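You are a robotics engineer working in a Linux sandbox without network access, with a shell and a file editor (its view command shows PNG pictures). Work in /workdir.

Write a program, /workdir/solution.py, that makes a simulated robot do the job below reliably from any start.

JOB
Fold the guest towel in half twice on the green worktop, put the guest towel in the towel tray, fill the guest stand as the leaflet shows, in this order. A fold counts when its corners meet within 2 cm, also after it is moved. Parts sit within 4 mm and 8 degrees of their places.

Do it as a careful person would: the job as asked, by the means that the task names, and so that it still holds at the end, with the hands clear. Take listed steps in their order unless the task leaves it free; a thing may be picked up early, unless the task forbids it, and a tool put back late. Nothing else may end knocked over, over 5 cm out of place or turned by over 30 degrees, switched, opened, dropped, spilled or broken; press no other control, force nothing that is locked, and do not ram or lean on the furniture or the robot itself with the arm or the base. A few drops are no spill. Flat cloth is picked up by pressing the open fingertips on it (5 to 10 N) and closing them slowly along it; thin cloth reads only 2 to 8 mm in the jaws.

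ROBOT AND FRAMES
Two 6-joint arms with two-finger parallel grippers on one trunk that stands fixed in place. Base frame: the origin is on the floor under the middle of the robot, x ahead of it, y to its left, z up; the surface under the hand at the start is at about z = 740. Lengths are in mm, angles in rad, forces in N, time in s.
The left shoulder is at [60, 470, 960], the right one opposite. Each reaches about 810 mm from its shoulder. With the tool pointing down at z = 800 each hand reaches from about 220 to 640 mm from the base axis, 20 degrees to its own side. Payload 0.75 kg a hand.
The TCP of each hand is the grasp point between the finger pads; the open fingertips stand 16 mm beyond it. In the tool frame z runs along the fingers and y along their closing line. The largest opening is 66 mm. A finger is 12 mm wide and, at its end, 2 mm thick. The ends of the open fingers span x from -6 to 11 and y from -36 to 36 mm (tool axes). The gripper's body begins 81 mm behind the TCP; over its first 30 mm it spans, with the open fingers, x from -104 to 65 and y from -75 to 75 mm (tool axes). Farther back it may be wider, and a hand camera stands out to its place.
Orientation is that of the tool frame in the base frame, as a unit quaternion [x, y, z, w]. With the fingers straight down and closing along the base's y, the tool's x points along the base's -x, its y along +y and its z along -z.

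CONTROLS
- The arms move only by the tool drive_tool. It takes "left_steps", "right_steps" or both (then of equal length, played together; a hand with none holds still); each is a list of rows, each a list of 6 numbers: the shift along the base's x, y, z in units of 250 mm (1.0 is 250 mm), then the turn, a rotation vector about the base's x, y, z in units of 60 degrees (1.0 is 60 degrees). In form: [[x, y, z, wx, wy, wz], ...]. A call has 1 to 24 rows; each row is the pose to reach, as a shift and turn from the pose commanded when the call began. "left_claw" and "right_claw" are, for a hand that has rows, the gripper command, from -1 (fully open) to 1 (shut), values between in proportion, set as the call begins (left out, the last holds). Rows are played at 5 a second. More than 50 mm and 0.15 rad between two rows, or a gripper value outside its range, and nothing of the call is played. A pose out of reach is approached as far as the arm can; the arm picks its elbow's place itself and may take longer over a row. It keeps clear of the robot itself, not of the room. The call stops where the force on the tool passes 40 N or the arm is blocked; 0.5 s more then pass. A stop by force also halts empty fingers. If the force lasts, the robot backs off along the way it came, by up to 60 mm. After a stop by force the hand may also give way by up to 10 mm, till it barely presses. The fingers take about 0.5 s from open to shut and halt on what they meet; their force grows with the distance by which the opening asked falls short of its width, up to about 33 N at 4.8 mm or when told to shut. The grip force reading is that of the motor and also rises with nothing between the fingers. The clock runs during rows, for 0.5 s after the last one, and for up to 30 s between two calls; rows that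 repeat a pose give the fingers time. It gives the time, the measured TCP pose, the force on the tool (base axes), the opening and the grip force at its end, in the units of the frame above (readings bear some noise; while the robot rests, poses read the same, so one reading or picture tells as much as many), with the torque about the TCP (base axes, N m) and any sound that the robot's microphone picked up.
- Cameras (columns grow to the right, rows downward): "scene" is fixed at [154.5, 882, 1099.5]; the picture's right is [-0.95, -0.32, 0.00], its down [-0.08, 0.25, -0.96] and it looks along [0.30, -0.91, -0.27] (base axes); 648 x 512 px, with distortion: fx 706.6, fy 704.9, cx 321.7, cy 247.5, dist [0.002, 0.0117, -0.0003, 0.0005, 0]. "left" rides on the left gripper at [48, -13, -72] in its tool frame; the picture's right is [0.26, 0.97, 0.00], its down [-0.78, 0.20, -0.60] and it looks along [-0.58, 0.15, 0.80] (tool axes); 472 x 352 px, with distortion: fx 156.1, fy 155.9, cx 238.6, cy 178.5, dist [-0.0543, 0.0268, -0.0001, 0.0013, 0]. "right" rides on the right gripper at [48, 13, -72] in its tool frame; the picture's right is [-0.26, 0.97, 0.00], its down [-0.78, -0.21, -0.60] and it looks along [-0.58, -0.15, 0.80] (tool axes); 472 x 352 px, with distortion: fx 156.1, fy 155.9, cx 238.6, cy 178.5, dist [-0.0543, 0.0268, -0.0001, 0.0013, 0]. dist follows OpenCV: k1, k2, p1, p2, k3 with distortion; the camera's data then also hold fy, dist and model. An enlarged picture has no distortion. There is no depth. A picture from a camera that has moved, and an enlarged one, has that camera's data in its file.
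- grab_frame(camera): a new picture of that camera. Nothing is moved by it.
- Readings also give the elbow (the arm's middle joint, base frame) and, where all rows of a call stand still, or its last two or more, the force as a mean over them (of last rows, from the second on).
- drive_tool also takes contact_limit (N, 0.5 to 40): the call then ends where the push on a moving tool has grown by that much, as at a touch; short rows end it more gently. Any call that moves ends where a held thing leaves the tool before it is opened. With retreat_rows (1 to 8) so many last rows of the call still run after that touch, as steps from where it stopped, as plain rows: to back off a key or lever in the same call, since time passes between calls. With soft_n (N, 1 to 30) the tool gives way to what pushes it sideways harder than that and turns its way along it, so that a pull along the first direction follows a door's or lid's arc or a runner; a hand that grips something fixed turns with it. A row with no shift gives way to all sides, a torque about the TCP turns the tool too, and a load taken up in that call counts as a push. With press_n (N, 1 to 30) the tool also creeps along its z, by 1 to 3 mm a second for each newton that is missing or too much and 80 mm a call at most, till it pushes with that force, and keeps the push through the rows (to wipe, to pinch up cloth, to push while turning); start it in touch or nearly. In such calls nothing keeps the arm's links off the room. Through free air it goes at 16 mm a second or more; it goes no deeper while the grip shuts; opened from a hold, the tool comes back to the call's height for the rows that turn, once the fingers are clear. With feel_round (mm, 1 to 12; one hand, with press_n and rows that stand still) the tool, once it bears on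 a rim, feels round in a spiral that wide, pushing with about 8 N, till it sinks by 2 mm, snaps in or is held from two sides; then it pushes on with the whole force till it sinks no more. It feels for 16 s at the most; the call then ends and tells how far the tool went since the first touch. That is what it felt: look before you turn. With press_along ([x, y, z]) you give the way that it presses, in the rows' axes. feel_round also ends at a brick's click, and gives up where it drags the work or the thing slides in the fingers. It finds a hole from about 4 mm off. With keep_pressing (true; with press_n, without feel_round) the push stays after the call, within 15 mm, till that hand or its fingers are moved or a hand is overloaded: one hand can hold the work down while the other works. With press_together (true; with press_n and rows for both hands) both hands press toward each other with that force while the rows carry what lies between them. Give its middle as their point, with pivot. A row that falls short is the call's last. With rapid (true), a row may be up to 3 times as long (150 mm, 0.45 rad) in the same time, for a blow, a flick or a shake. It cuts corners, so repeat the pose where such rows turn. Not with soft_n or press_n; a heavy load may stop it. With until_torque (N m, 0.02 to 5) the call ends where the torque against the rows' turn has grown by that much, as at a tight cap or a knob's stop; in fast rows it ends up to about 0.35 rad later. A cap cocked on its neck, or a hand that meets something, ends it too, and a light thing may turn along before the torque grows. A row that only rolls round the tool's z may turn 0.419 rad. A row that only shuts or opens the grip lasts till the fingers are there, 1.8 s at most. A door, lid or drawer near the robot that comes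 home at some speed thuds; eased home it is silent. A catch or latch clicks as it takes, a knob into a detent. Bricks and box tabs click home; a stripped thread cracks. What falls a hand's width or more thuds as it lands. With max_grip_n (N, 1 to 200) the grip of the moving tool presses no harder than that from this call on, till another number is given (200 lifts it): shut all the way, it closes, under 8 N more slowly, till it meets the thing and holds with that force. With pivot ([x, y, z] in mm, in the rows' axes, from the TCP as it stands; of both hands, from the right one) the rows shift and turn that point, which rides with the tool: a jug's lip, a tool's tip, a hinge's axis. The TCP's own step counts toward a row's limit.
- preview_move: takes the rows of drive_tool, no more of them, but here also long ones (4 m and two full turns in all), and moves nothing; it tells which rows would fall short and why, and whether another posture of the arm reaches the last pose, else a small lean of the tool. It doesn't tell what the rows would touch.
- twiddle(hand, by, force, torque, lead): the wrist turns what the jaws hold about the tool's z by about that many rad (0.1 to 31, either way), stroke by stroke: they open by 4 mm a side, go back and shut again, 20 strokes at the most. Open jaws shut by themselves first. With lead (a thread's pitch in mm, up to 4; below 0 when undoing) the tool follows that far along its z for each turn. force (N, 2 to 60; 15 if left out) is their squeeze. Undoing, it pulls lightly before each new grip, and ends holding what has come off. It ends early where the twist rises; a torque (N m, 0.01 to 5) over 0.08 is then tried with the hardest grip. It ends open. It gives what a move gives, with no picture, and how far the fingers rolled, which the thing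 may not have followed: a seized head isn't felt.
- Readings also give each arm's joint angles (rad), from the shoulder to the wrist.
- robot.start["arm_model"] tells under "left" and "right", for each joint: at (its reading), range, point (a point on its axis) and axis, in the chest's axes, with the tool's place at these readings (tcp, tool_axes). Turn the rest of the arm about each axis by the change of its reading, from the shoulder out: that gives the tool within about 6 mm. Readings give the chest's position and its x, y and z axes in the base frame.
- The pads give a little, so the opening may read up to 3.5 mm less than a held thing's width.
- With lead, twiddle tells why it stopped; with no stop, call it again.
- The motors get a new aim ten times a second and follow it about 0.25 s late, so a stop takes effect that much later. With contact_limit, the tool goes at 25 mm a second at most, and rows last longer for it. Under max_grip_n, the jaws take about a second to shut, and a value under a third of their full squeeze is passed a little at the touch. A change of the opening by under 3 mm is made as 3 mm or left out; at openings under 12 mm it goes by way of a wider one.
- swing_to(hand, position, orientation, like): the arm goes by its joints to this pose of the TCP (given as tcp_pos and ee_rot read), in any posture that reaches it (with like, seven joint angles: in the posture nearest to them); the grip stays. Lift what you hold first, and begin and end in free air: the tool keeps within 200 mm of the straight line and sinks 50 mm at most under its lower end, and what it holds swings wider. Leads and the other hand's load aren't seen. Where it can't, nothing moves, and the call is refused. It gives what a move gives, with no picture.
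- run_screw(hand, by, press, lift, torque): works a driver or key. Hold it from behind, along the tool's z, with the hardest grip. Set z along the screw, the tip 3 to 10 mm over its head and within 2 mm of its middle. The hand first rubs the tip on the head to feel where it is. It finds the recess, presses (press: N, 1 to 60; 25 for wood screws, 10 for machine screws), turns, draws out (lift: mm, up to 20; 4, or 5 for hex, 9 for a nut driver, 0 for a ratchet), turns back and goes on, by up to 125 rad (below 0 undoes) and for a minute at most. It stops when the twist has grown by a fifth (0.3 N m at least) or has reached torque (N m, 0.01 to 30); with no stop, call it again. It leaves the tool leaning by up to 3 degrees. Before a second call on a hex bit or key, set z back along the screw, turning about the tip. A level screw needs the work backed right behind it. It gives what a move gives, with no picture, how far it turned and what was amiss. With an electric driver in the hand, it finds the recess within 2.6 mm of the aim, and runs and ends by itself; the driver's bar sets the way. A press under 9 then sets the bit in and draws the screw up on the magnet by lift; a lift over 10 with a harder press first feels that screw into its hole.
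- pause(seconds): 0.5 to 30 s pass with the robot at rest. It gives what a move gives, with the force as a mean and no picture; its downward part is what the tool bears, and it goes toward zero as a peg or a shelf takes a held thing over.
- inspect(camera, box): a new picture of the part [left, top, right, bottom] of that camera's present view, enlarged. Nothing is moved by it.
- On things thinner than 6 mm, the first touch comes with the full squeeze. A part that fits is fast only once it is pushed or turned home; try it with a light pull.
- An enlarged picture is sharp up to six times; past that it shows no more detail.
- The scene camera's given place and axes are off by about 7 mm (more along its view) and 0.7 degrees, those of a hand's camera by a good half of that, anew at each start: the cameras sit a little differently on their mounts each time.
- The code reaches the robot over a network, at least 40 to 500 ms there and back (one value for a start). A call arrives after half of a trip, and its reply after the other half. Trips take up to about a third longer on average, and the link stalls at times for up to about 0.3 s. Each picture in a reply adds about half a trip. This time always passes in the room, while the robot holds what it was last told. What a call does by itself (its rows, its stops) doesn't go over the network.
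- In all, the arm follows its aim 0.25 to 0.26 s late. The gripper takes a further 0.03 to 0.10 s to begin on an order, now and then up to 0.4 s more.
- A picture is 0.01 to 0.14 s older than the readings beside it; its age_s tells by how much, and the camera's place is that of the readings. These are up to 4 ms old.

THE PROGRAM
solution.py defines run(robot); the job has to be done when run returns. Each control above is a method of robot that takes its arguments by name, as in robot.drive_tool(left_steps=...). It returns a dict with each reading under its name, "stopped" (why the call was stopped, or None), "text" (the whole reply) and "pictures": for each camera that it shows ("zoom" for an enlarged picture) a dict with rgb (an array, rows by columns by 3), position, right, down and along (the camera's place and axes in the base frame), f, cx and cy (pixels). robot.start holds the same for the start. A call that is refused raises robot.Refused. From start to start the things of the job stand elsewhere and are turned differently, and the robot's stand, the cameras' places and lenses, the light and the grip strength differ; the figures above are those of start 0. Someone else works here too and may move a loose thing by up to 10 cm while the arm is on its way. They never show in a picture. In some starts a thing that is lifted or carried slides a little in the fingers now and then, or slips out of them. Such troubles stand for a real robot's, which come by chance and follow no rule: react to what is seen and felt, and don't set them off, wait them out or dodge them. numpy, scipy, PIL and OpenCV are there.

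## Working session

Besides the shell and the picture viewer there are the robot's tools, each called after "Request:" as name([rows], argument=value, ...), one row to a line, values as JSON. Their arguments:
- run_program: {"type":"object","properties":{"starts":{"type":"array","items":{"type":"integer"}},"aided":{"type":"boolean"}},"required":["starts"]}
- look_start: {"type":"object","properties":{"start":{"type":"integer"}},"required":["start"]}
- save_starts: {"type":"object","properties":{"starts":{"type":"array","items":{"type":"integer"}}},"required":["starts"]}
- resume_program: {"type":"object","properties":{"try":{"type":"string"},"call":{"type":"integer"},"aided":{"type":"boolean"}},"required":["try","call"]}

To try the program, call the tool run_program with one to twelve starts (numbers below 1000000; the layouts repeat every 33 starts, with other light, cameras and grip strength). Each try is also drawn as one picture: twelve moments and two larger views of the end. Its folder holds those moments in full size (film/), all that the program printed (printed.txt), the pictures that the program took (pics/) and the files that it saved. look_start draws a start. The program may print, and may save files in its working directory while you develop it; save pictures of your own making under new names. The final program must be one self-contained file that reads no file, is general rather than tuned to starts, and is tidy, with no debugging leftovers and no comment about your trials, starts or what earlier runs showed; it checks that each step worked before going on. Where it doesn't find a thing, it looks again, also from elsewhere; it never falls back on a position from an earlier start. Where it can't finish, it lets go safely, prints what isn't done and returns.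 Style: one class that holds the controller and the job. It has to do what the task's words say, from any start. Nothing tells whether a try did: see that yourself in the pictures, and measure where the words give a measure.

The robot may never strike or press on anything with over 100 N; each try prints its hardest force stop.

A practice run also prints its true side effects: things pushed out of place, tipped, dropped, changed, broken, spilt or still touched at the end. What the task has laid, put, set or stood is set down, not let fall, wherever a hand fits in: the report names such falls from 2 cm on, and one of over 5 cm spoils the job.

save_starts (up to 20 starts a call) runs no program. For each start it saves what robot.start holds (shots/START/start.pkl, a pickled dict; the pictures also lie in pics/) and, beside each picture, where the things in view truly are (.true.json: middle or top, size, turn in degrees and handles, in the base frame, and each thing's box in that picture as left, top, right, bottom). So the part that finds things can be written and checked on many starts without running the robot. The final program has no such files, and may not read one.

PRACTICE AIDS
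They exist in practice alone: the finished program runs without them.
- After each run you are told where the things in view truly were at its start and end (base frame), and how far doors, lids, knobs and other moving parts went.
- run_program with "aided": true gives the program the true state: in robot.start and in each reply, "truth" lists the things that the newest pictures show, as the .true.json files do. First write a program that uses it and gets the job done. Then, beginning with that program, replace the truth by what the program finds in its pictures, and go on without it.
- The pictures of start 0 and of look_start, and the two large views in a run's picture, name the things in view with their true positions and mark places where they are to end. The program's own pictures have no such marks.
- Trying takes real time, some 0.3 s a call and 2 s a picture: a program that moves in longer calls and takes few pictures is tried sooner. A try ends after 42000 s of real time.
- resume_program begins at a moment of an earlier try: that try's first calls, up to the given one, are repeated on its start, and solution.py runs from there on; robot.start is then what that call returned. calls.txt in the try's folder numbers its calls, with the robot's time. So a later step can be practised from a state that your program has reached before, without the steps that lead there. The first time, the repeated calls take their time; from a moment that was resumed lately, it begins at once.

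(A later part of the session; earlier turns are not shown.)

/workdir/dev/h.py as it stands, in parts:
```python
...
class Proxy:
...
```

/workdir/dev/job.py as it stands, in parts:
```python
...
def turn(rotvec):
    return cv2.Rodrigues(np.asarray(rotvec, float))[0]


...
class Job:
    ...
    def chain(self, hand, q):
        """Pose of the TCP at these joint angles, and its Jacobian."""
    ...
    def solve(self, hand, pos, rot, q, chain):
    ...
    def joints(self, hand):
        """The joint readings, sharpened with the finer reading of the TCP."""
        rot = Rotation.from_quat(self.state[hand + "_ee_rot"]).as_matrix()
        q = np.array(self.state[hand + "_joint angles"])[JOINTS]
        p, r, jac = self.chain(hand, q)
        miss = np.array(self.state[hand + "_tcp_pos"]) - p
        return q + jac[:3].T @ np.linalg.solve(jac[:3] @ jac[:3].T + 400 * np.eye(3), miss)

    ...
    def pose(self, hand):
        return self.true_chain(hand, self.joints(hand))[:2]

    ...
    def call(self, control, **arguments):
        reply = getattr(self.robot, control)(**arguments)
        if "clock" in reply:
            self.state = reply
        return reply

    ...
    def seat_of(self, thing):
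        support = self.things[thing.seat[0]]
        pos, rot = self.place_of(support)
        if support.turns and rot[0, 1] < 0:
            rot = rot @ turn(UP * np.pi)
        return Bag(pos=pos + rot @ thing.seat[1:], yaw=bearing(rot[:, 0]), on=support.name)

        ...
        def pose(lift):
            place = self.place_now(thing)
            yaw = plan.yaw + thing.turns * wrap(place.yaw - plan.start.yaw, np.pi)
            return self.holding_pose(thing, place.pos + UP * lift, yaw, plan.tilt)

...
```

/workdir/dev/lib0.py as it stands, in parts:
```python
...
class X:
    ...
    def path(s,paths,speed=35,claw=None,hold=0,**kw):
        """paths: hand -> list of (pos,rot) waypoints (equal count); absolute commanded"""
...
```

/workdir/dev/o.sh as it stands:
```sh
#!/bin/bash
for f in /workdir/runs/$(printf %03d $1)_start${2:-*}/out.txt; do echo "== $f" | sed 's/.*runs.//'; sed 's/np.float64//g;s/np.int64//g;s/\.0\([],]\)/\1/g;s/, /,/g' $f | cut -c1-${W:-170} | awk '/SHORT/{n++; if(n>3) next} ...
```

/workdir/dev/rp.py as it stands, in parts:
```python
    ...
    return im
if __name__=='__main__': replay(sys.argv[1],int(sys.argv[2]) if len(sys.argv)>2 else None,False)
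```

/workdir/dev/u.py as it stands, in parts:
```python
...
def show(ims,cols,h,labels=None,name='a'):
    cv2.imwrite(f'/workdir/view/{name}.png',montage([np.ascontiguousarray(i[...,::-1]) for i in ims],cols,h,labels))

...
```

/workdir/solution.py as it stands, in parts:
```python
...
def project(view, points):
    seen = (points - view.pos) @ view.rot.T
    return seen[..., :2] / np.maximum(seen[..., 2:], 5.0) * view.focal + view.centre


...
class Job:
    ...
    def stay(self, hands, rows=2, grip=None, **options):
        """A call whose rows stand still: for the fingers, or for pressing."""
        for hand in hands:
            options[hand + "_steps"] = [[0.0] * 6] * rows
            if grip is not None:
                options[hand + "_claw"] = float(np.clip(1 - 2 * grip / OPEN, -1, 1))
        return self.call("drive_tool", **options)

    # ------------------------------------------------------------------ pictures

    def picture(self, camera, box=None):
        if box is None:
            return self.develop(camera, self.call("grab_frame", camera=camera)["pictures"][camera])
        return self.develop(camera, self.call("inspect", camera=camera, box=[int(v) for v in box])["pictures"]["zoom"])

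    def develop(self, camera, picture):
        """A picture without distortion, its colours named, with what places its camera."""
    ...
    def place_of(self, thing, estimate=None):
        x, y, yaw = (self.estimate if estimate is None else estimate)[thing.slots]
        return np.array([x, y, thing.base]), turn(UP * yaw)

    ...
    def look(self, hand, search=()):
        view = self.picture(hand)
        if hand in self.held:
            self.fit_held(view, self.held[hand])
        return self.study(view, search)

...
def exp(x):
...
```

Request:
run_program(starts=[14,18,5], aided=true)

```text
start 14: the program ran to its end; ended at 215 s after 122 calls; force stops 0; side effects: gs mini2 is still touched; picture: runs/026_start14/film.png
truly, at the start (base frame, mm): guest towel middle [505.0, -153.0, 764.0], its own corners [[419.0, -134.0, 743.0], [492.0, -215.0, 743.0], [624.0, -237.0, 743.0], [432.0, -121.0, 789.0]], 23% lying open; green worktop top [624.0, -47.0, 740.0], turned -94.0 degrees; towel tray top [473.0, -384.0, 744.0], turned -85.0 degrees; cotton pot middle [448.0, 397.0, 761.0], turned 57.0 degrees; guest tumbler middle [327.0, 248.0, 776.0], turned 176.0 degrees; wrapped guest soap middle [587.0, 59.0, 754.0], turned -108.0 degrees; blue miniature middle [494.0, 144.0, 777.0], turned -106.0 degrees; yellow miniature middle [327.0, 153.0, 777.0], turned -177.0 degrees; red miniature middle [327.0, 425.0, 777.0], turned 93.0 degrees; purple miniature middle [408.0, 302.0, 777.0], turned 169.0 degrees; pot lid middle [420.0, 128.0, 747.0], turned -172.0 degrees; tumbler cover middle [427.0, 223.0, 747.0], turned -85.0 degrees; guest stand middle [587.0, 301.0, 751.0], turned -94.0 degrees; towel tray middle [473.0, -384.0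, 752.0], turned -85.0 degrees
truly, at the end (base frame, mm): guest towel middle [505.0, -153.0, 764.0], its own corners [[419.0, -134.0, 743.0], [492.0, -215.0, 743.0], [624.0, -237.0, 743.0], [432.0, -121.0, 789.0]], 23% lying open; green worktop top [624.0, -47.0, 740.0], turned -94.0 degrees; towel tray top [473.0, -384.0, 744.0], turned -85.0 degrees; cotton pot middle [448.0, 397.0, 761.0], turned 57.0 degrees; guest tumbler middle [327.0, 248.0, 776.0], turned 176.0 degrees; wrapped guest soap middle [587.0, 59.0, 754.0], turned -108.0 degrees; blue miniature middle [631.0, 378.0, 785.0], turned -78.0 degrees; yellow miniature middle [613.0, 309.0, 775.0], turned -39.0 degrees; red miniature middle [624.0, 272.0, 870.0], turned -157.0 degrees; purple miniature middle [408.0, 302.0, 777.0], turned 169.0 degrees; pot lid middle [420.0, 128.0, 747.0], turned -172.0 degrees; tumbler cover middle [427.0, 223.0, 747.0], turned -85.0 degrees; guest stand middle [585.0, 303.0, 751.0], turned -95.0 degrees; leaflet middle [867.0, 110.0, 873.0], turned -100.0 degrees; towel tray middle [473.0, -384.0, 752.0], turned -85.0 degrees

start 18: the program ran to its end; ended at 445 s after 287 calls; force stops 0; side effects: none; picture: runs/026_start18/film.png
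truly, at the start (base frame, mm): guest towel middle [505.0, -383.0, 763.0], its own corners [[414.0, -363.0, 743.0], [517.0, -442.0, 762.0], [642.0, -469.0, 756.0], [414.0, -387.0, 763.0]], 25% lying open; green worktop top [597.0, -287.0, 740.0], turned -91.0 degrees; towel tray top [435.0, -548.0, 744.0], turned -91.0 degrees; cotton pot middle [407.0, -106.0, 761.0], turned -113.0 degrees; guest tumbler middle [384.0, 33.0, 776.0], turned -74.0 degrees; wrapped guest soap middle [584.0, -112.0, 754.0], turned 93.0 degrees; blue miniature middle [523.0, 246.0, 777.0], turned 123.0 degrees; yellow miniature middle [285.0, 278.0, 777.0], turned -123.0 degrees; red miniature middle [332.0, -107.0, 777.0], turned -37.0 degrees; purple miniature middle [395.0, -38.0, 777.0], turned 57.0 degrees; pot lid middle [592.0, -274.0, 747.0], turned 130.0 degrees; tumbler cover middle [329.0, -253.0, 747.0], turned -75.0 degrees; guest stand middle [540.0, 59.0, 751.0], turned -91.0 degrees; towel tray middle [435.0, -548.0, 752.0], turned -91.0 degrees
truly, at the end (base frame, mm): guest towel middle [505.0, -383.0, 763.0], its own corners [[414.0, -363.0, 743.0], [517.0, -442.0, 762.0], [642.0, -469.0, 756.0], [414.0, -387.0, 763.0]], 25% lying open; green worktop top [597.0, -287.0, 740.0], turned -91.0 degrees; towel tray top [435.0, -548.0, 744.0], turned -91.0 degrees; cotton pot middle [519.0, -8.0, 769.0], turned -109.0 degrees; guest tumbler middle [518.0, 131.0, 784.0], turned -47.0 degrees; wrapped guest soap middle [520.0, 59.0, 762.0], turned 89.0 degrees; blue miniature middle [586.0, 142.0, 785.0], turned 117.0 degrees; yellow miniature middle [586.0, 90.0, 785.0], turned -130.0 degrees; red miniature middle [585.0, 37.0, 785.0], turned 11.0 degrees; purple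 miniature middle [584.0, -15.0, 785.0], turned 36.0 degrees; pot lid middle [519.0, -9.0, 787.0], turned -136.0 degrees; tumbler cover middle [518.0, 131.0, 817.0], turned -11.0 degrees; towel tray middle [435.0, -548.0, 752.0], turned -91.0 degrees

start 5: the program ran to its end; ended at 345 s after 251 calls; force stops 0; side effects: none; picture: runs/026_start5/film.png
truly, at the start (base frame, mm): guest towel middle [458.0, -178.0, 764.0], its own corners [[368.0, -191.0, 743.0], [467.0, -240.0, 743.0], [602.0, -215.0, 743.0], [380.0, -167.0, 794.0]], 23% lying open; green worktop top [555.0, -94.0, 740.0], turned -84.0 degrees; towel tray top [523.0, -459.0, 744.0], turned -55.0 degrees; cotton pot middle [398.0, 41.0, 761.0], turned 109.0 degrees; guest tumbler middle [277.0, 421.0, 776.0], turned 98.0 degrees; wrapped guest soap middle [533.0, -17.0, 754.0], turned -92.0 degrees; blue miniature middle [342.0, -67.0, 777.0], turned -170.0 degrees; yellow miniature middle [371.0, 402.0, 777.0], turned -159.0 degrees; red miniature middle [515.0, 85.0, 777.0], turned 106.0 degrees; purple miniature middle [319.0, 307.0, 777.0], turned 33.0 degrees; pot lid middle [273.0, 217.0, 747.0], turned -136.0 degrees; tumbler cover middle [245.0, -91.0, 747.0], turned 31.0 degrees; guest stand middle [458.0, 242.0, 751.0], turned -84.0 degrees; leaflet middle [696.0, 179.0, 873.0], turned -85.0 degrees
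truly, at the end (base frame, mm): guest towel middle [458.0, -178.0, 764.0], its own corners [[368.0, -191.0, 743.0], [467.0, -240.0, 743.0], [602.0, -215.0, 743.0], [380.0, -167.0, 794.0]], 23% lying open; green worktop top [555.0, -94.0, 740.0], turned -84.0 degrees; towel tray top [523.0, -459.0, 744.0], turned -55.0 degrees; cotton pot middle [446.0, 163.0, 769.0], turned 121.0 degrees; guest tumbler middle [432.0, 303.0, 784.0], turned 75.0 degrees; wrapped guest soap middle [438.0, 231.0, 762.0], turned -85.0 degrees; blue miniature middle [496.0, 320.0, 785.0], turned -126.0 degrees; yellow miniature middle [502.0, 268.0, 785.0], turned -80.0 degrees; red miniature middle [507.0, 216.0, 785.0], turned -151.0 degrees; purple miniature middle [511.0, 165.0, 785.0], turned -12.0 degrees; pot lid middle [446.0, 163.0, 787.0], turned -158.0 degrees; tumbler cover middle [245.0, -91.0, 747.0], turned 31.0 degrees; towel tray middle [523.0, -459.0, 752.0], turned -55.0 degrees; guest stand middle [465.0, 238.0, 751.0], turned -84.0 degrees
```

```bash
cd /workdir/dev; W=150 N=50 ./o.sh 26 14; W=130 N=200 ./o.sh 26 18 | grep -v held;  W=130 N=200 ./o.sh 26 5 | grep -v held
```

```text
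026_start14/out.txt
  STOP 61 stopped in row 3 (left hand): it sank and bears again,or is held from two sides; the commanded pose is now the measured one
   felt 6.9 [-5.6 -6.3  6.8] clock: 94.6
left_tcp_pos: [622.1,318,800.8]
left_ee_rot: [-0.454,0.879,0.049,0.138]
left_contact_force: [-17.7,5.4,-1.9]
left_mean force: [2.98,-1.66,11.56]
left_wrist_torque: [-0.25,-0.22
   held [-0.4  0.4  0.2  2.5 -2.2 -0.6 -0.1] 16 0.31 0.81 25.1
   held [ 1.9  0.4  1.6  2.5 -1.4 -0.7 -0.1] 11 0.20 0.73 25.1
   pressed 10.4 [-0.3 -1.2 10.4]
  STOP 71 stopped in row 3 (left hand): it sank and bears again,or is held from two sides; the commanded pose is now the measured one
   felt 5.4 [-4.8 -7.3  5.4] clock: 110.1
left_tcp_pos: [623.3,317.3,799.6]
left_ee_rot: [-0.451,0.881,0.047,0.135]
left_contact_force: [2.9,-1.2,3.2]
left_mean force: [3.36,-3.51,11.77]
left_wrist_torque: [-0.09,-0.04,
   put False [-4.4 -7.4  0. ]
   true [618,306,775] [760,790] 90
[74 t113 r134] red miniature {'merit': 8.59,'hand': 'left','width': 26.08,'tilt': 0.45,'yaw': -1.16,'end_yaw': 0.87} [620.9 275.4 747.5]
   held [-0.1 -0.2 -0.6  0.2 -0.6 -0.   0.1] 43 0.80 0.93 24.8
   held [ 0.7  0.   0.6 -0.3 -0.4  0.1  0. ] 28 0.50 0.93 24.8
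   held [ 2.1 -0.4 -1.3 -0.1  4.1  0.1 -0. ] 34 0.57 0.82 24.8
   pressed 14.6 [ 0.8 -1.4 14.6]
   felt 12.5 [ 7.5  4.9 12.5] clock: 158.2
left_tcp_pos: [634.1,278.5,808.3]
left_ee_rot: [-0.398,0.881,0.084,0.24]
left_contact_force: [-19.2,11.7,11.4]
left_mean force: [3.26,-3.94,11.69]
left_wrist_torque: [-0.32,-0.1
   held [ 3.2  0.1  8.5  0.8 -1.8 -0.5 -0.3] 28 0.44 0.64 24.8
   held [ 0.3 -0.1  2.8 -0.5  2.4  0.3 -0.1] 21 0.33 0.62 24.8
   pressed 12.7 [ 5.6 -1.1 12.7]
   felt 10.6 [ 7.3 -0.9 10.6] clock: 186.5
left_tcp_pos: [634.7,273.7,806.6]
left_ee_rot: [-0.406,0.874,0.082,0.253]
left_contact_force: [21.9,-9.3,10.3]
left_mean force: [1.13,0.16,11.85]
left_wrist_torque: [0.15,0.15,
   held [-4.8 -0.  -3.7  0.3 -2.4 -0.2  0. ] 25 0.48 0.96 24.8
   held [ 0.5  0.1 -0.1  0.2 -0.6 -0.1 -0. ] 32 0.62 1.00 24.8
   pressed 16.4 [ 1.9 -0.9 16.4]
   felt 14.0 [ 9.3  6.  14. ] clock: 213.4
left_tcp_pos: [633.4,279.3,804.3]
left_ee_rot: [-0.406,0.885,0.082,0.213]
left_contact_force: [-22.7,10.6,10.5]
left_mean force: [1.67,-1.25,11.92]
left_wrist_torque: [-0.22,-0.
[122 t215 r285] TROUBLE the red miniature doesn't go into its place
[122 t215 r285] end
026_start18/out.txt
[25 t30 r36] []
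[25 t30 r36] blue miniature {'merit': 14.4,'hand': 'left','width': 26.08,'tilt': 0.3,'yaw': -0.45,'end_yaw': -0.57} [584.9 133.9 7
   pressed 1.3 [ 0.4 -0.1  1.3]
   put True [-3.7  1.5  0. ]
   true [580,137,785] [748,823] 0
[50 t70 r74] yellow miniature {'merit': 6.06,'hand': 'left','width': 26.08,'tilt': 0.75,'yaw': 0.29,'end_yaw': 0.16} [580.4  83.2 
   pressed -0.4 [ 1.9  0.1 -0.4]
   put False [2.2 0.4 0. ]
   true [581,84,785] [748,823] 0
[70 t101 r110] red miniature {'merit': 4.48,'hand': 'left','width': 26.08,'tilt': 0.75,'yaw': -0.93,'end_yaw': -0.1} [580.5  31.3 
   pressed 1.7 [-0.2 -0.4  1.7]
   put True [-1.7 -0.3  0. ]
   true [580,32,785] [748,823] 0
[92 t135 r149] purple miniature {'merit': 11.02,'hand': 'right','width': 26.08,'tilt': 0.6,'yaw': 1.31,'end_yaw': 0.91} [580.6 -21
   pressed -0.3 [-0.3 -0.  -0.3]
   put True [-0.2 -0.1  0. ]
   true [579,-21,785] [748,823] 0
[119 t179 r205] soap {'merit': 12.12,'hand': 'right','width': 31.38,'tilt': 0.45,'yaw': 0.05,'end_yaw': -0.01,'worth': 11.57} [330
   pressed 1.5 [1.3 0.5 1.4]
   put True [1.9 1.  0. ]
   true [330,-66,754] [740,768] 0
[138 t210 r238] soap {'merit': 12.72,'hand': 'left','width': 31.38,'tilt': 0.3,'yaw': -0.01,'end_yaw': -0.01} [515.2  53.6 747.5]
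   pressed 1.8 [ 1.5 -1.1  1.7]
   put True [ 0.1 -1.2  0. ]
   true [515,53,762] [748,776] 0
[165 t252 r288] tumbler {'merit': 14.1,'hand': 'left','width': 51.75,'tilt': 0.3,'yaw': -0.93,'end_yaw': -0.45} [516.4 125.7 747.5
   pressed -0.6 [-0.3 -1.  -0.6]
   put True [-0.1 -1.1  0. ]
   true [515,125,784] [748,820] 0
[187 t286 r328] cotton pot {'merit': 13.04,'hand': 'right','width': 43,'tilt': 0.45,'yaw': 0.8,'end_yaw': 0.79} [515.7 -14.4 747.5
   pressed 13.3 [ 1.3  4.  13.1]
   felt 5.6 [2.8 3.6 5.3] clock: 327.5
left_tcp_pos: [291.5,426.7,1020.4]
left_ee_rot: [-0.001,0.998,-0.009,0.059]
left_contact_force: [5.6,-1.7,3.9]
left_mean force: [10.48,-3.06,2.25]
left_wrist_torque: [0.15,0.31,
   put False [2.1 0.8 0. ]
   true [516,-11,775] [745,806] 25
[216 t332 r384] tumbler cover {'merit': 14.06,'hand': 'right','width': 57.72,'tilt': 0.3,'yaw': 0.27,'end_yaw': 0.87,'worth': 13.5
   pressed -0.2 [ 0.9  1.1 -0.3]
   put True [-0.1  0.1  0. ]
   true [410,-48,747] [740,754] 0
[233 t359 r418] tumbler cover {'merit': 14.18,'hand': 'left','width': 57.72,'tilt': 0.3,'yaw': -0.98,'end_yaw': -0.45} [517. 125. 
   pressed 0.8 [ 1.2 -1.1  0.8]
   put True [ 1.3 -0.4  0. ]
   true [518,131,817] [810,824] 0
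[257 t396 r464] pot lid {'merit': 11.64,'hand': 'right','width': 48.77,'tilt': 0.45,'yaw': -0.85,'end_yaw': 0.78} [518.  -13.3 778
   pressed 11.9 [ 2.6  1.4 11.8]
   felt 1.2 [3.8 2.  1.1] clock: 437.4
left_tcp_pos: [291.5,432,1017.9]
left_ee_rot: [-0.005,0.998,-0.007,0.057]
left_contact_force: [4.3,-0.3,4.1]
left_mean force: [10.24,-2.95,2.17]
left_wrist_torque: [0.12,0.33,
   put True [0.3 0.6 0. ]
   true [519,-9,787] [780,794] 0
[287 t445 r540] end
026_start5/out.txt
[18 t18 r33] []
[18 t18 r33] blue miniature {'merit': 14.38,'hand': 'left','width': 26.08,'tilt': 0.3,'yaw': -1.09,'end_yaw': -0.33} [487.6 321.3 
   pressed 0.6 [-0.1 -0.   0.6]
   put True [ 0.4 -0.2  0. ]
   true [489,324,785] [748,823] 0
[41 t53 r75] yellow miniature {'merit': 10.88,'hand': 'left','width': 26.08,'tilt': 0.3,'yaw': -0.22,'end_yaw': 1.17} [492.7 270. 
   pressed 14.3 [ 3.5 -0.5 14.3]
   felt 1.1 [ 5.  -1.1  1.1] clock: 84.0
left_tcp_pos: [502.4,273.3,795.5]
left_ee_rot: [-0.566,0.807,0.087,0.146]
left_contact_force: [-3.1,2.2,4]
left_mean force: [-10.23,5.24,8.62]
left_wrist_torque: [-0.36,-0.19,
   put False [ 6.  -1.1  0. ]
   true [500,271,785] [748,823] 0
[66 t87 r129] red miniature {'merit': 11.04,'hand': 'left','width': 26.08,'tilt': 0.3,'yaw': -0.71,'end_yaw': 1.08} [497.9 218.1 7
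   pressed 3.1 [ 2.5 -2.6  3.1]
   put True [ 6.3 -4.6  0. ]
   true [507,218,785] [748,823] 0
[94 t125 r181] purple miniature {'merit': 10.62,'hand': 'left','width': 26.08,'tilt': 0,'yaw': -0.57,'end_yaw': -1.4} [508.6 163.5
   pressed 13.8 [ 0.9 -1.8 13.8]
   felt -2.9 [ 0.7 -0.  -3. ] clock: 167.7
left_tcp_pos: [510.5,162.5,790.1]
left_ee_rot: [0.619,0.784,0.041,-0.012]
left_contact_force: [7.8,-2.2,11.6]
left_mean force: [2.26,-0.9,11.42]
left_wrist_torque: [0.1,0,-0.
   put False [ 2.8 -1.1  0. ]
   true [508,167,785] [748,823] 0
[114 t171 r248] soap {'merit': 11.24,'hand': 'right','width': 31.38,'tilt': 0.6,'yaw': -0.05,'end_yaw': 0.08,'worth': 10.85} [346.
[119 t181 r259] TROUBLE the soap has been moved
[123 t186 r262] soap {'merit': 12.5,'hand': 'left','width': 31.38,'tilt': 0.45,'yaw': -0.1,'end_yaw': 0.08} [435.6 231.7 747.5]
   pressed 4.3 [-0.5 -0.9  4.3]
   put True [-0.5 -1.2  0. ]
   true [437,232,762] [748,776] 0
[151 t224 r309] tumbler {'merit': 14.04,'hand': 'left','width': 51.75,'tilt': 0.3,'yaw': 0.17,'end_yaw': -0.22} [431.1 303.  747.5
   pressed -0.9 [ 4.  -1.8 -0.9]
   put True [ 0.9 -1.6  0. ]
   true [432,304,784] [748,820] 0
[173 t252 r346] cotton pot {'merit': 13.51,'hand': 'left','width': 43,'tilt': 0.3,'yaw': -0.91,'end_yaw': -0.68} [443.6 162.7 747.
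   pressed 4.5 [-0.  -1.1  4.5]
   put True [ 0.8 -1.6  0. ]
   true [445,163,769] [748,790] 0
[199 t284 r388] tumbler cover {'merit': 14.23,'hand': 'left','width': 57.72,'tilt': 0.3,'yaw': -1.26,'end_yaw': -0.43} [432.2 301.
  SHORT 202 [-0.031,0.817] [0.01,1.293] ["left hand out of reach,approached as far as the arm can: row 3 (row 3: the arm would mee
  SHORT 203 [-0.031,0.817] [0.01,1.293] ["left hand out of reach,approached as far as the arm can: row 1 (row 1: the arm would mee
  SHORT 204 [-0.031,0.817] [0.01,1.293] ["left hand out of reach,approached as far as the arm can: row 1 (row 1: the arm would mee
[204 t291 r394] TROUBLE out of reach,approached as far as the arm can: row 1 (row 1: the arm would meet the robot's body; short by
[208 t295 r398] tumbler cover {'merit': 14.23,'hand': 'left','width': 57.72,'tilt': 0.3,'yaw': -1.26,'end_yaw': -0.43} [432.3 301.
[221 t305 r408] TROUBLE out of reach,approached as far as the arm can: row 1 (row 1: the arm would meet the robot's body; short by
[225 t309 r412] pot lid {'merit': 13.41,'hand': 'left','width': 48.77,'tilt': 0.3,'yaw': -0.27,'end_yaw': -0.68} [444.5 161.2 778.
   pressed 11.3 [ 0.8 -0.2 11.3]
   felt 1.7 [ 2.1 -1.1  1.6] clock: 338.6
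left_tcp_pos: [445.2,160.3,802.3]
left_ee_rot: [0.313,0.939,-0.042,0.138]
left_contact_force: [-5.4,4.5,2.8]
left_mean force: [-0.94,2.15,9.42]
left_wrist_torque: [-0.23,-0.33,
   put True [ 0.7 -0.1  0. ]
   true [446,163,787] [780,794] 0
[251 t345 r464] end
```

```bash
cd /workdir/dev && cp ../solution.py sol26.py && cat > ov.py <<'E'
"""replay a run and draw overlays: ov.py run solution upto sel..."""
import sys,importlib.util,numpy as np,cv2,io,contextlib,pickle
sys.path.insert(0,'/workdir/dev'); import h,u
def load(f):
    sp=importlib.util.spec_from_file_location('sol',f); S=importlib.util.module_from_spec(sp); sp.loader.exec_module(S); return S
def overlay(S,j,v,pic,box=(136,70,336,230),k=3):
    K=np.array([[v.focal[0],0,v.centre[0]],[0,v.focal[1],v.centre[1]],[0,0,1]])
    im=cv2.undistort(pic['rgb'],K,np.array(pic['dist'])) if 'dist' in pic else pic['rgb']
    if 'dist' not in pic: box=(0,0,im.shape[1],im.shape[0]); k=1.3
    im=cv2.resize(im[box[1]:box[3],box[0]:box[2]],None,fx=k,fy=k,interpolation=cv2.INTER_CUBIC); im=(255*(im/255)**.8).astype(np.uint8)
    f=lambda p:np.round(np.clip((p-box[:2]+.5)*k-.5,-3000,3000)*8).astype(np.int32)
    def wire(view,P,c): cv2.polylines(im,[f(S.project(view,P))],True,c,1,cv2.LINE_AA,3)
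    def dots(px,c):
        for p in f(px): cv2.circle(im,tuple(p),10,c,-1,cv2.LINE_AA,3)
    for t in j.things.values():
        if t.known:
            pos,rot=j.place_of(t)
            if (pos-v.pos)@v.rot[2]<30: continue
            for p in t.pockets: wire(v,pos+p@rot.T,(0,255,255))
            for p in t.pieces: wire(v,pos+p[32:]@rot.T,(0,255,255))
            if t.name in v.fitted: dots(v.fitted[t.name].pixels,(0,0,255) if t.name in v.seen else (255,0,0))
    hd=j.held.get(v.camera)
    if hd and hasattr(hd,'debug'):
        inner=hd.debug[5]
        for p in hd.thing.pieces:
            for q in(p[:32],p[32:]): wire(inner,hd.pos+q@hd.rot.T,(255,0,255))
        dots(hd.debug[4],(255,255,255))
    return im
def replay(run,f,upto=None,sel=None,box=(136,70,336,230),k=3,quiet=True):
    S=load(f); x=h.Proxy(None,run,upto); out={}; look=S.Job.look
    def lk(j,hand,*a,**kw):
        v=look(j,hand,*a,**kw); n=len(x.log)
        if sel is None or (sel(j,n) if callable(sel) else n in sel): out[n]=overlay(S,j,v,list(x.last['pictures'].values())[0],box,k)
        return v
    S.Job.look=lk
    with contextlib.redirect_stdout(io.StringIO() if quiet else sys.stdout):
        try: S.exp(x)
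        except h.EndOfLog: pass
    return out
if __name__=='__main__':
    o=replay(sys.argv[1],sys.argv[2],int(sys.argv[4]),lambda j,n:n>=int(sys.argv[3]) and (j.held or len(sys.argv)>5))
    u.show(list(o.values())[:8],4,390,[str(k) for k in o][:8])
E
python3 ov.py 26_14 sol26.py 30 70; grep -n -A6 "yellow miniature {" ../runs/026_start14/out.txt | cut -c1-150
```

```text
9:[41 t55 r63] yellow miniature {'merit': 11.9, 'hand': 'left', 'width': 26.08, 'tilt': 0.3, 'yaw': -0.27, 'end_yaw': 0.95} [624.2 327.  747.5]
10-   held [ 1.1 -0.1 -1.   0.3 -0.6 -0.   0.1] 26 0.53 0.92 24.8
11-   held [ 0.7 -0.1 -0.3  0.1  0.1 -0.   0. ] 7 0.13 1.00 24.8
12-   held [-0.  -0.3 -0.5  0.7  0.  -0.2  0.1] 3 0.06 1.00 24.8
13-   pressed 15.7 [ 2.4 -0.1 15.7]
14-  STOP 61 stopped in row 3 (left hand): it sank and bears again, or is held from two sides; the commanded pose is now the measured one
15-   felt 6.9 [-5.6 -6.3  6.8] clock: 94.6
```

View /workdir/view/a.png

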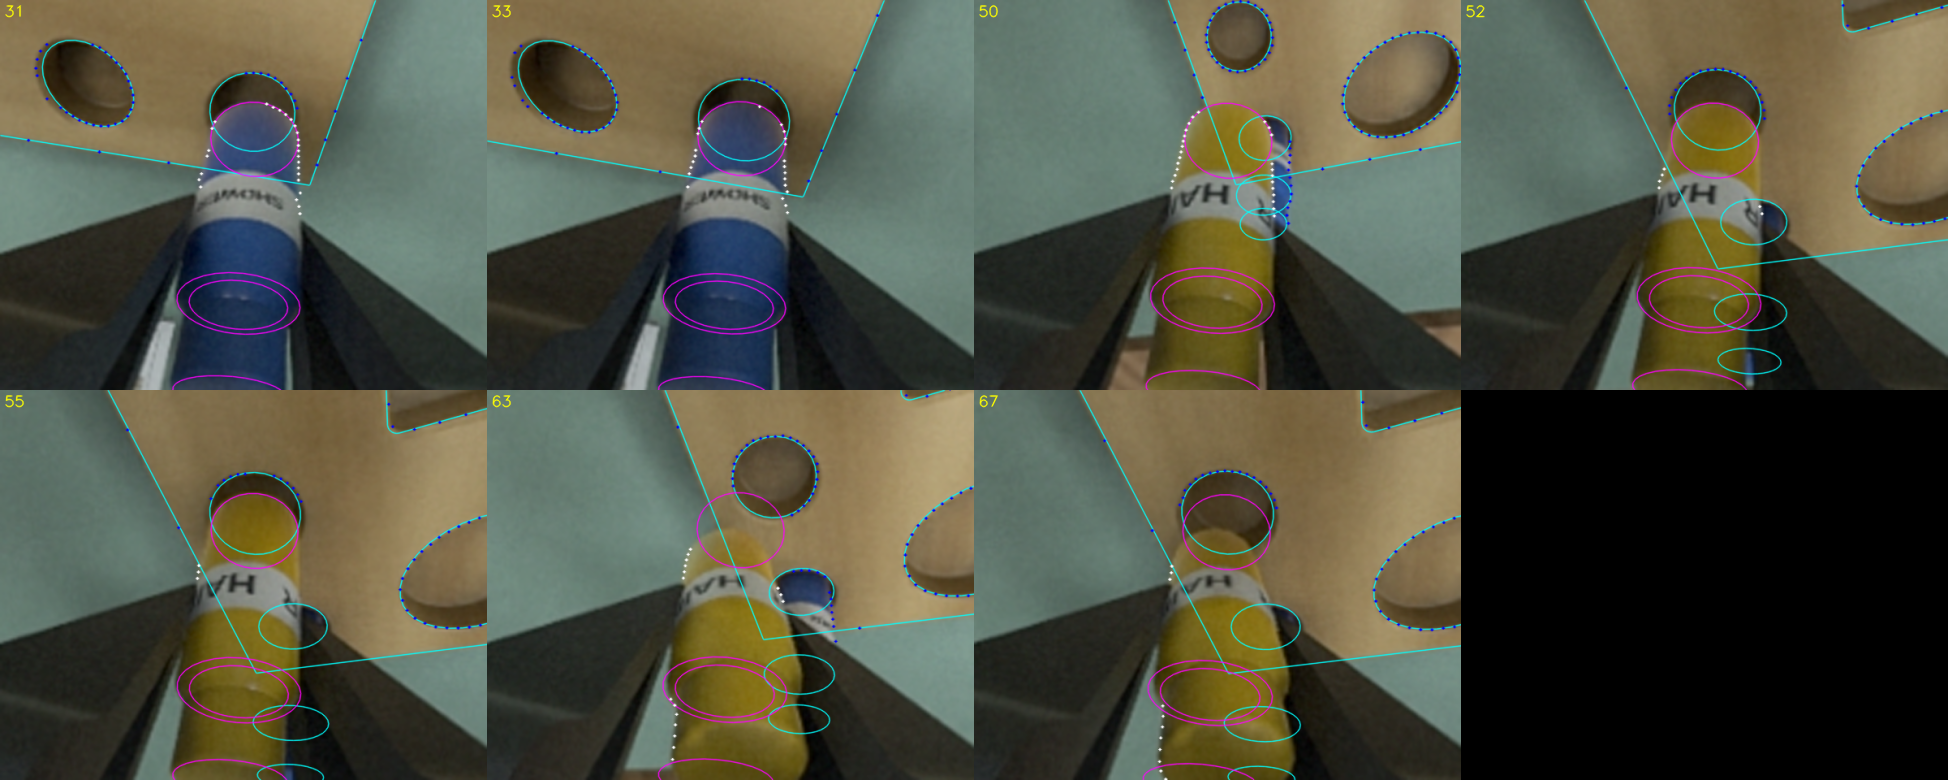

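```bash
cd /workdir/dev && cat > q.py <<'E'
import ov,h,sys,io,contextlib,numpy as np
def trace(run,f,upto,lo):
    S=ov.load(f); x=h.Proxy(None,run,upto); out=[]; call=S.Job.call
    def c(j,name,**k):
        r=call(j,name,**k); n=len(x.log)
        for hand,hd in j.held.items():
            if n>=lo:
                p,R=j.pose(hand); k=x.log[-1][1]; rows=k.get(hand+'_steps')
                out.append((n,name[:4],((p+R@hd.pos)-j.seat_of(hd.thing).pos).round(1),(R@hd.rot[:,2]*57)[:2].round(1),'cmd',(np.array(rows[-1][:3])*250).round(1) if rows else '',len(rows or []),j.state[hand+'_contact_force'],{a:b for a,b in k.items() if a in('press_n','feel_round')}))
        return r
    S.Job.call=c
    with contextlib.redirect_stdout(io.StringIO()):
        try: S.exp(x)
        except h.EndOfLog: pass
    for o in out: print(*o)
np.set_printoptions(precision=1)
trace('26_14','sol26.py',61,51); print(); trace('26_5','sol26.py',62,50)
E
python3 q.py
```

```text
51 driv [-0.6  0.1 28.2] [-0.7  0.4] cmd [ -2.    7.1 -70.3] 6 [5.1, -2.7, 3.7] {}
52 grab [-0.6  0.1 28.2] [-0.7  0.4] cmd  0 [5.1, -2.7, 3.7] {}
53 driv [-1.3  0.1 19. ] [-0.3  0.3] cmd [ 4.2 -1.3 -3.8] 2 [-23.0, 7.0, 1.4] {}
54 driv [-0.1  0.6 19.7] [-0.3  0.4] cmd [ 1.2 -0.1  1. ] 2 [-21.7, 8.2, 2.1] {}
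55 grab [-0.1  0.6 19.7] [-0.3  0.4] cmd  0 [-21.7, 8.2, 2.1] {}
56 driv [ 1.   1.1 17.6] [-0.8 -0.4] cmd [-3.9 -0.5 -5.3] 2 [7.2, -2.0, 3.9] {}
57 driv [-3.5  0.  15.9] [0.4 0.4] cmd [ 3.8 -0.8 23.3] 2 [-4.9, 0.7, -6.3] {}
58 driv [ 3.6  0.4 19.6] [-1.1  0.2] cmd [ 8.3 -0.3  7.1] 2 [-4.6, 0.9, -5.7] {}
59 driv [ 3.1 -0.2 15.6] [-1.4  0.6] cmd [-13.4   1.4 -39.3] 3 [15.6, -7.3, 12.6] {}
60 driv [ 3.2 -0.3 15.7] [-1.4  0.7] cmd [0. 0. 0.] 6 [14.3, -6.2, 10.1] {'press_n': 5}
61 driv [-4.8 -6.5  6.9] [-1.4  0.5] cmd [0. 0. 0.] 3 [-17.7, 5.4, -1.9] {'press_n': 8, 'feel_round': 4}

50 driv [-1.   2.5 92.8] [ 1.5 -1.6] cmd [ 121.2 -123.   105.1] 20 [-13.0, 8.8, -1.2] {}
51 grab [-1.   2.5 92.8] [ 1.5 -1.6] cmd  0 [-13.0, 8.8, -1.2] {}
52 driv [-1.3  2.4 27.9] [-0.3 -0.1] cmd [ -2.7   1.6 -70.4] 6 [1.3, -1.4, 4.2] {}
53 grab [-1.3  2.4 27.9] [-0.3 -0.1] cmd  0 [1.3, -1.4, 4.2] {}
54 driv [ 1.3 -1.8 19.6] [0.2 0.3] cmd [ 5.4 -3.2 -5.1] 2 [-12.5, 7.2, 1.4] {}
55 driv [-1.7  3.6 16.3] [ 0.5 -0.6] cmd [-0.8  0.3 14.6] 2 [13.1, -7.0, -6.4] {}
56 driv [-0.6 -0.3 19.1] [ 0.1 -0.1] cmd [ 4.2 -6.8  6.6] 2 [1.6, -0.2, -7.5] {}
57 grab [-0.6 -0.3 19.1] [ 0.1 -0.1] cmd  0 [1.6, -0.2, -7.5] {}
58 driv [-2.5 -0.2 15.8] [0.3 0.1] cmd [ -7.3   8.1 -21.8] 2 [5.1, -3.6, 1.5] {}
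59 driv [ 2.7 -0.7 21. ] [-0.3 -0.1] cmd [ 6.7 -0.4  6.1] 2 [-10.3, 6.8, -0.2] {}
60 driv [-2.3 -0.  16.4] [0.3 0.2] cmd [-6.9  1.3 -7.1] 2 [4.7, -2.6, 2.5] {}
61 driv [ 2.1 -0.2 14.4] [-0.4 -0.1] cmd [ 7.4 -1.5 -3.7] 2 [-12.8, 6.4, 4.3] {}
62 driv [ 4.2 -0.4 14.3] [-0.7 -0.1] cmd [0. 0. 0.] 6 [-10.8, 5.8, 9.7] {'press_n': 5}
```

```bash
cd /workdir/dev && cat > f1.py <<'E'
import ov,h,pickle,glob,numpy as np,cv2
S=ov.load('sol26.py'); from scipy.spatial.transform import Rotation as Rot
np.set_printoptions(precision=2,suppress=True,linewidth=200)
def data(run,hand):
    x=h.Proxy(None,run); j=S.Job(x); out=[]
    def now():
        q=j.joints(hand); p,R,J=j.chain(hand,q); tau=J.T@np.r_[np.array(j.state[hand+'_contact_force'])/1000,j.state[hand+'_wrist_torque']]
        return q,p,R,J,tau
    q,p,R,J,tau=now(); cp,cR=p,R; qc=q.copy(); ok=True; seg=0
    for n,l in enumerate(x.old):
        if l[0]!='drive_tool': continue
        j.state=l[4]; rows=l[1].get(hand+'_steps')
        if not rows: continue
        q2,p,R,J,tau2=now(); qs=[qc]
        for r in rows: qs.append(j.solve(hand,cp+np.array(r[:3])*250,S.turn(np.array(r[3:])*np.pi/3)@cR,qs[-1],j.chain))
        cp=cp+np.array(r[:3])*250; cR=S.turn(np.array(r[3:])*np.pi/3)@cR
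        bad=bool(l[2]['stopped']) or 'press_n' in l[1] or 'out of reach' in l[2]['text']
        if bad: cp,cR=p,R; qs[-1]=q2; seg+=1
        else: out.append(dict(n=n+1,seg=seg,q=q2,dq=q2-q,dc=qs[-1]-qc,lag=qs[-1]-q2,tau=tau2,dtau=tau2-tau,qs=np.array(qs),J=J,R=R,p=p,rows=len(rows)))
        q,tau,qc=q2,tau2,qs[-1]
    return out
if __name__=='__main__':
    D={(r,hd):data(r,hd) for r,hd in(('26_14','left'),('26_5','left'),('26_18','left'),('26_18','right'),('21_14','left'),('21_14','right'))}
    pickle.dump(D,open('fr.pkl','wb'))
    import itertools
    W=320;H=260; im=np.full((H*4,W*6,3),255,np.uint8)
    for a,(k,d) in enumerate(list(D.items())[:4]):
        A={f:np.array([o[f] for o in d]) for f in('dq','dc','lag','tau','dtau','q')}
        sm=np.abs(A['dq']).max(1)<.2; K=[np.polyfit((A['dc']-A['dq'])[sm,i],A['dtau'][sm,i],1)[0] for i in range(6)]
        print(k,len(d),'K',np.array(K),'res mrad',np.array([1000*np.std(A['dtau'][sm,i]/K[i]-(A['dc']-A['dq'])[sm,i]) for i in range(6)]))
        for i in range(6):
            cv2.line(im,(i*W,a*H+H//2),(i*W+W,a*H+H//2),(200,200,200)); cv2.rectangle(im,(i*W,a*H),(i*W+W,a*H+H),(0,0,0))
            sc=(20,4,10,15,15,15)[i]
            for n,o in enumerate(d):
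                c=(255,0,0) if o['dq'][i]>.001 else (0,0,255) if o['dq'][i]<-.001 else (150,150,150)
                load=o['J'][2,i]-100*np.cross(o['J'][3:,i],o['R'][:,2])[2]
                xx=abs(load)/650 if i in(1,2) else n/len(d)
                cv2.circle(im,(int(i*W+xx*W),int(a*H+H/2-np.clip(o['tau'][i]/K[i]*1000*sc,-128,128))),2 if sm[n] else 1,c,-1)
    cv2.imwrite('/workdir/view/a.png',im)
E
python3 f1.py
```

```text
('26_14', 'left') 74 K [-113.21 -115.43 -355.25  -18.83   23.13   -0.28] res mrad [ 13.    32.46  10.59  29.55 156.   273.47]
('26_5', 'left') 151 K [ -93.13  -53.84 -373.88   -4.26   85.48    0.65] res mrad [  7.32  46.83   7.76  70.79  29.43 126.12]
('26_18', 'left') 106 K [-149.23  -51.67 -252.74   -2.36   48.22    0.85] res mrad [  7.32  58.38  14.48 133.82  64.06  80.82]
('26_18', 'right') 95 K [-133.38  -21.45 -346.65   -2.42  152.24   -1.69] res mrad [  7.01 122.53   9.04 101.79  20.86  36.73]
```

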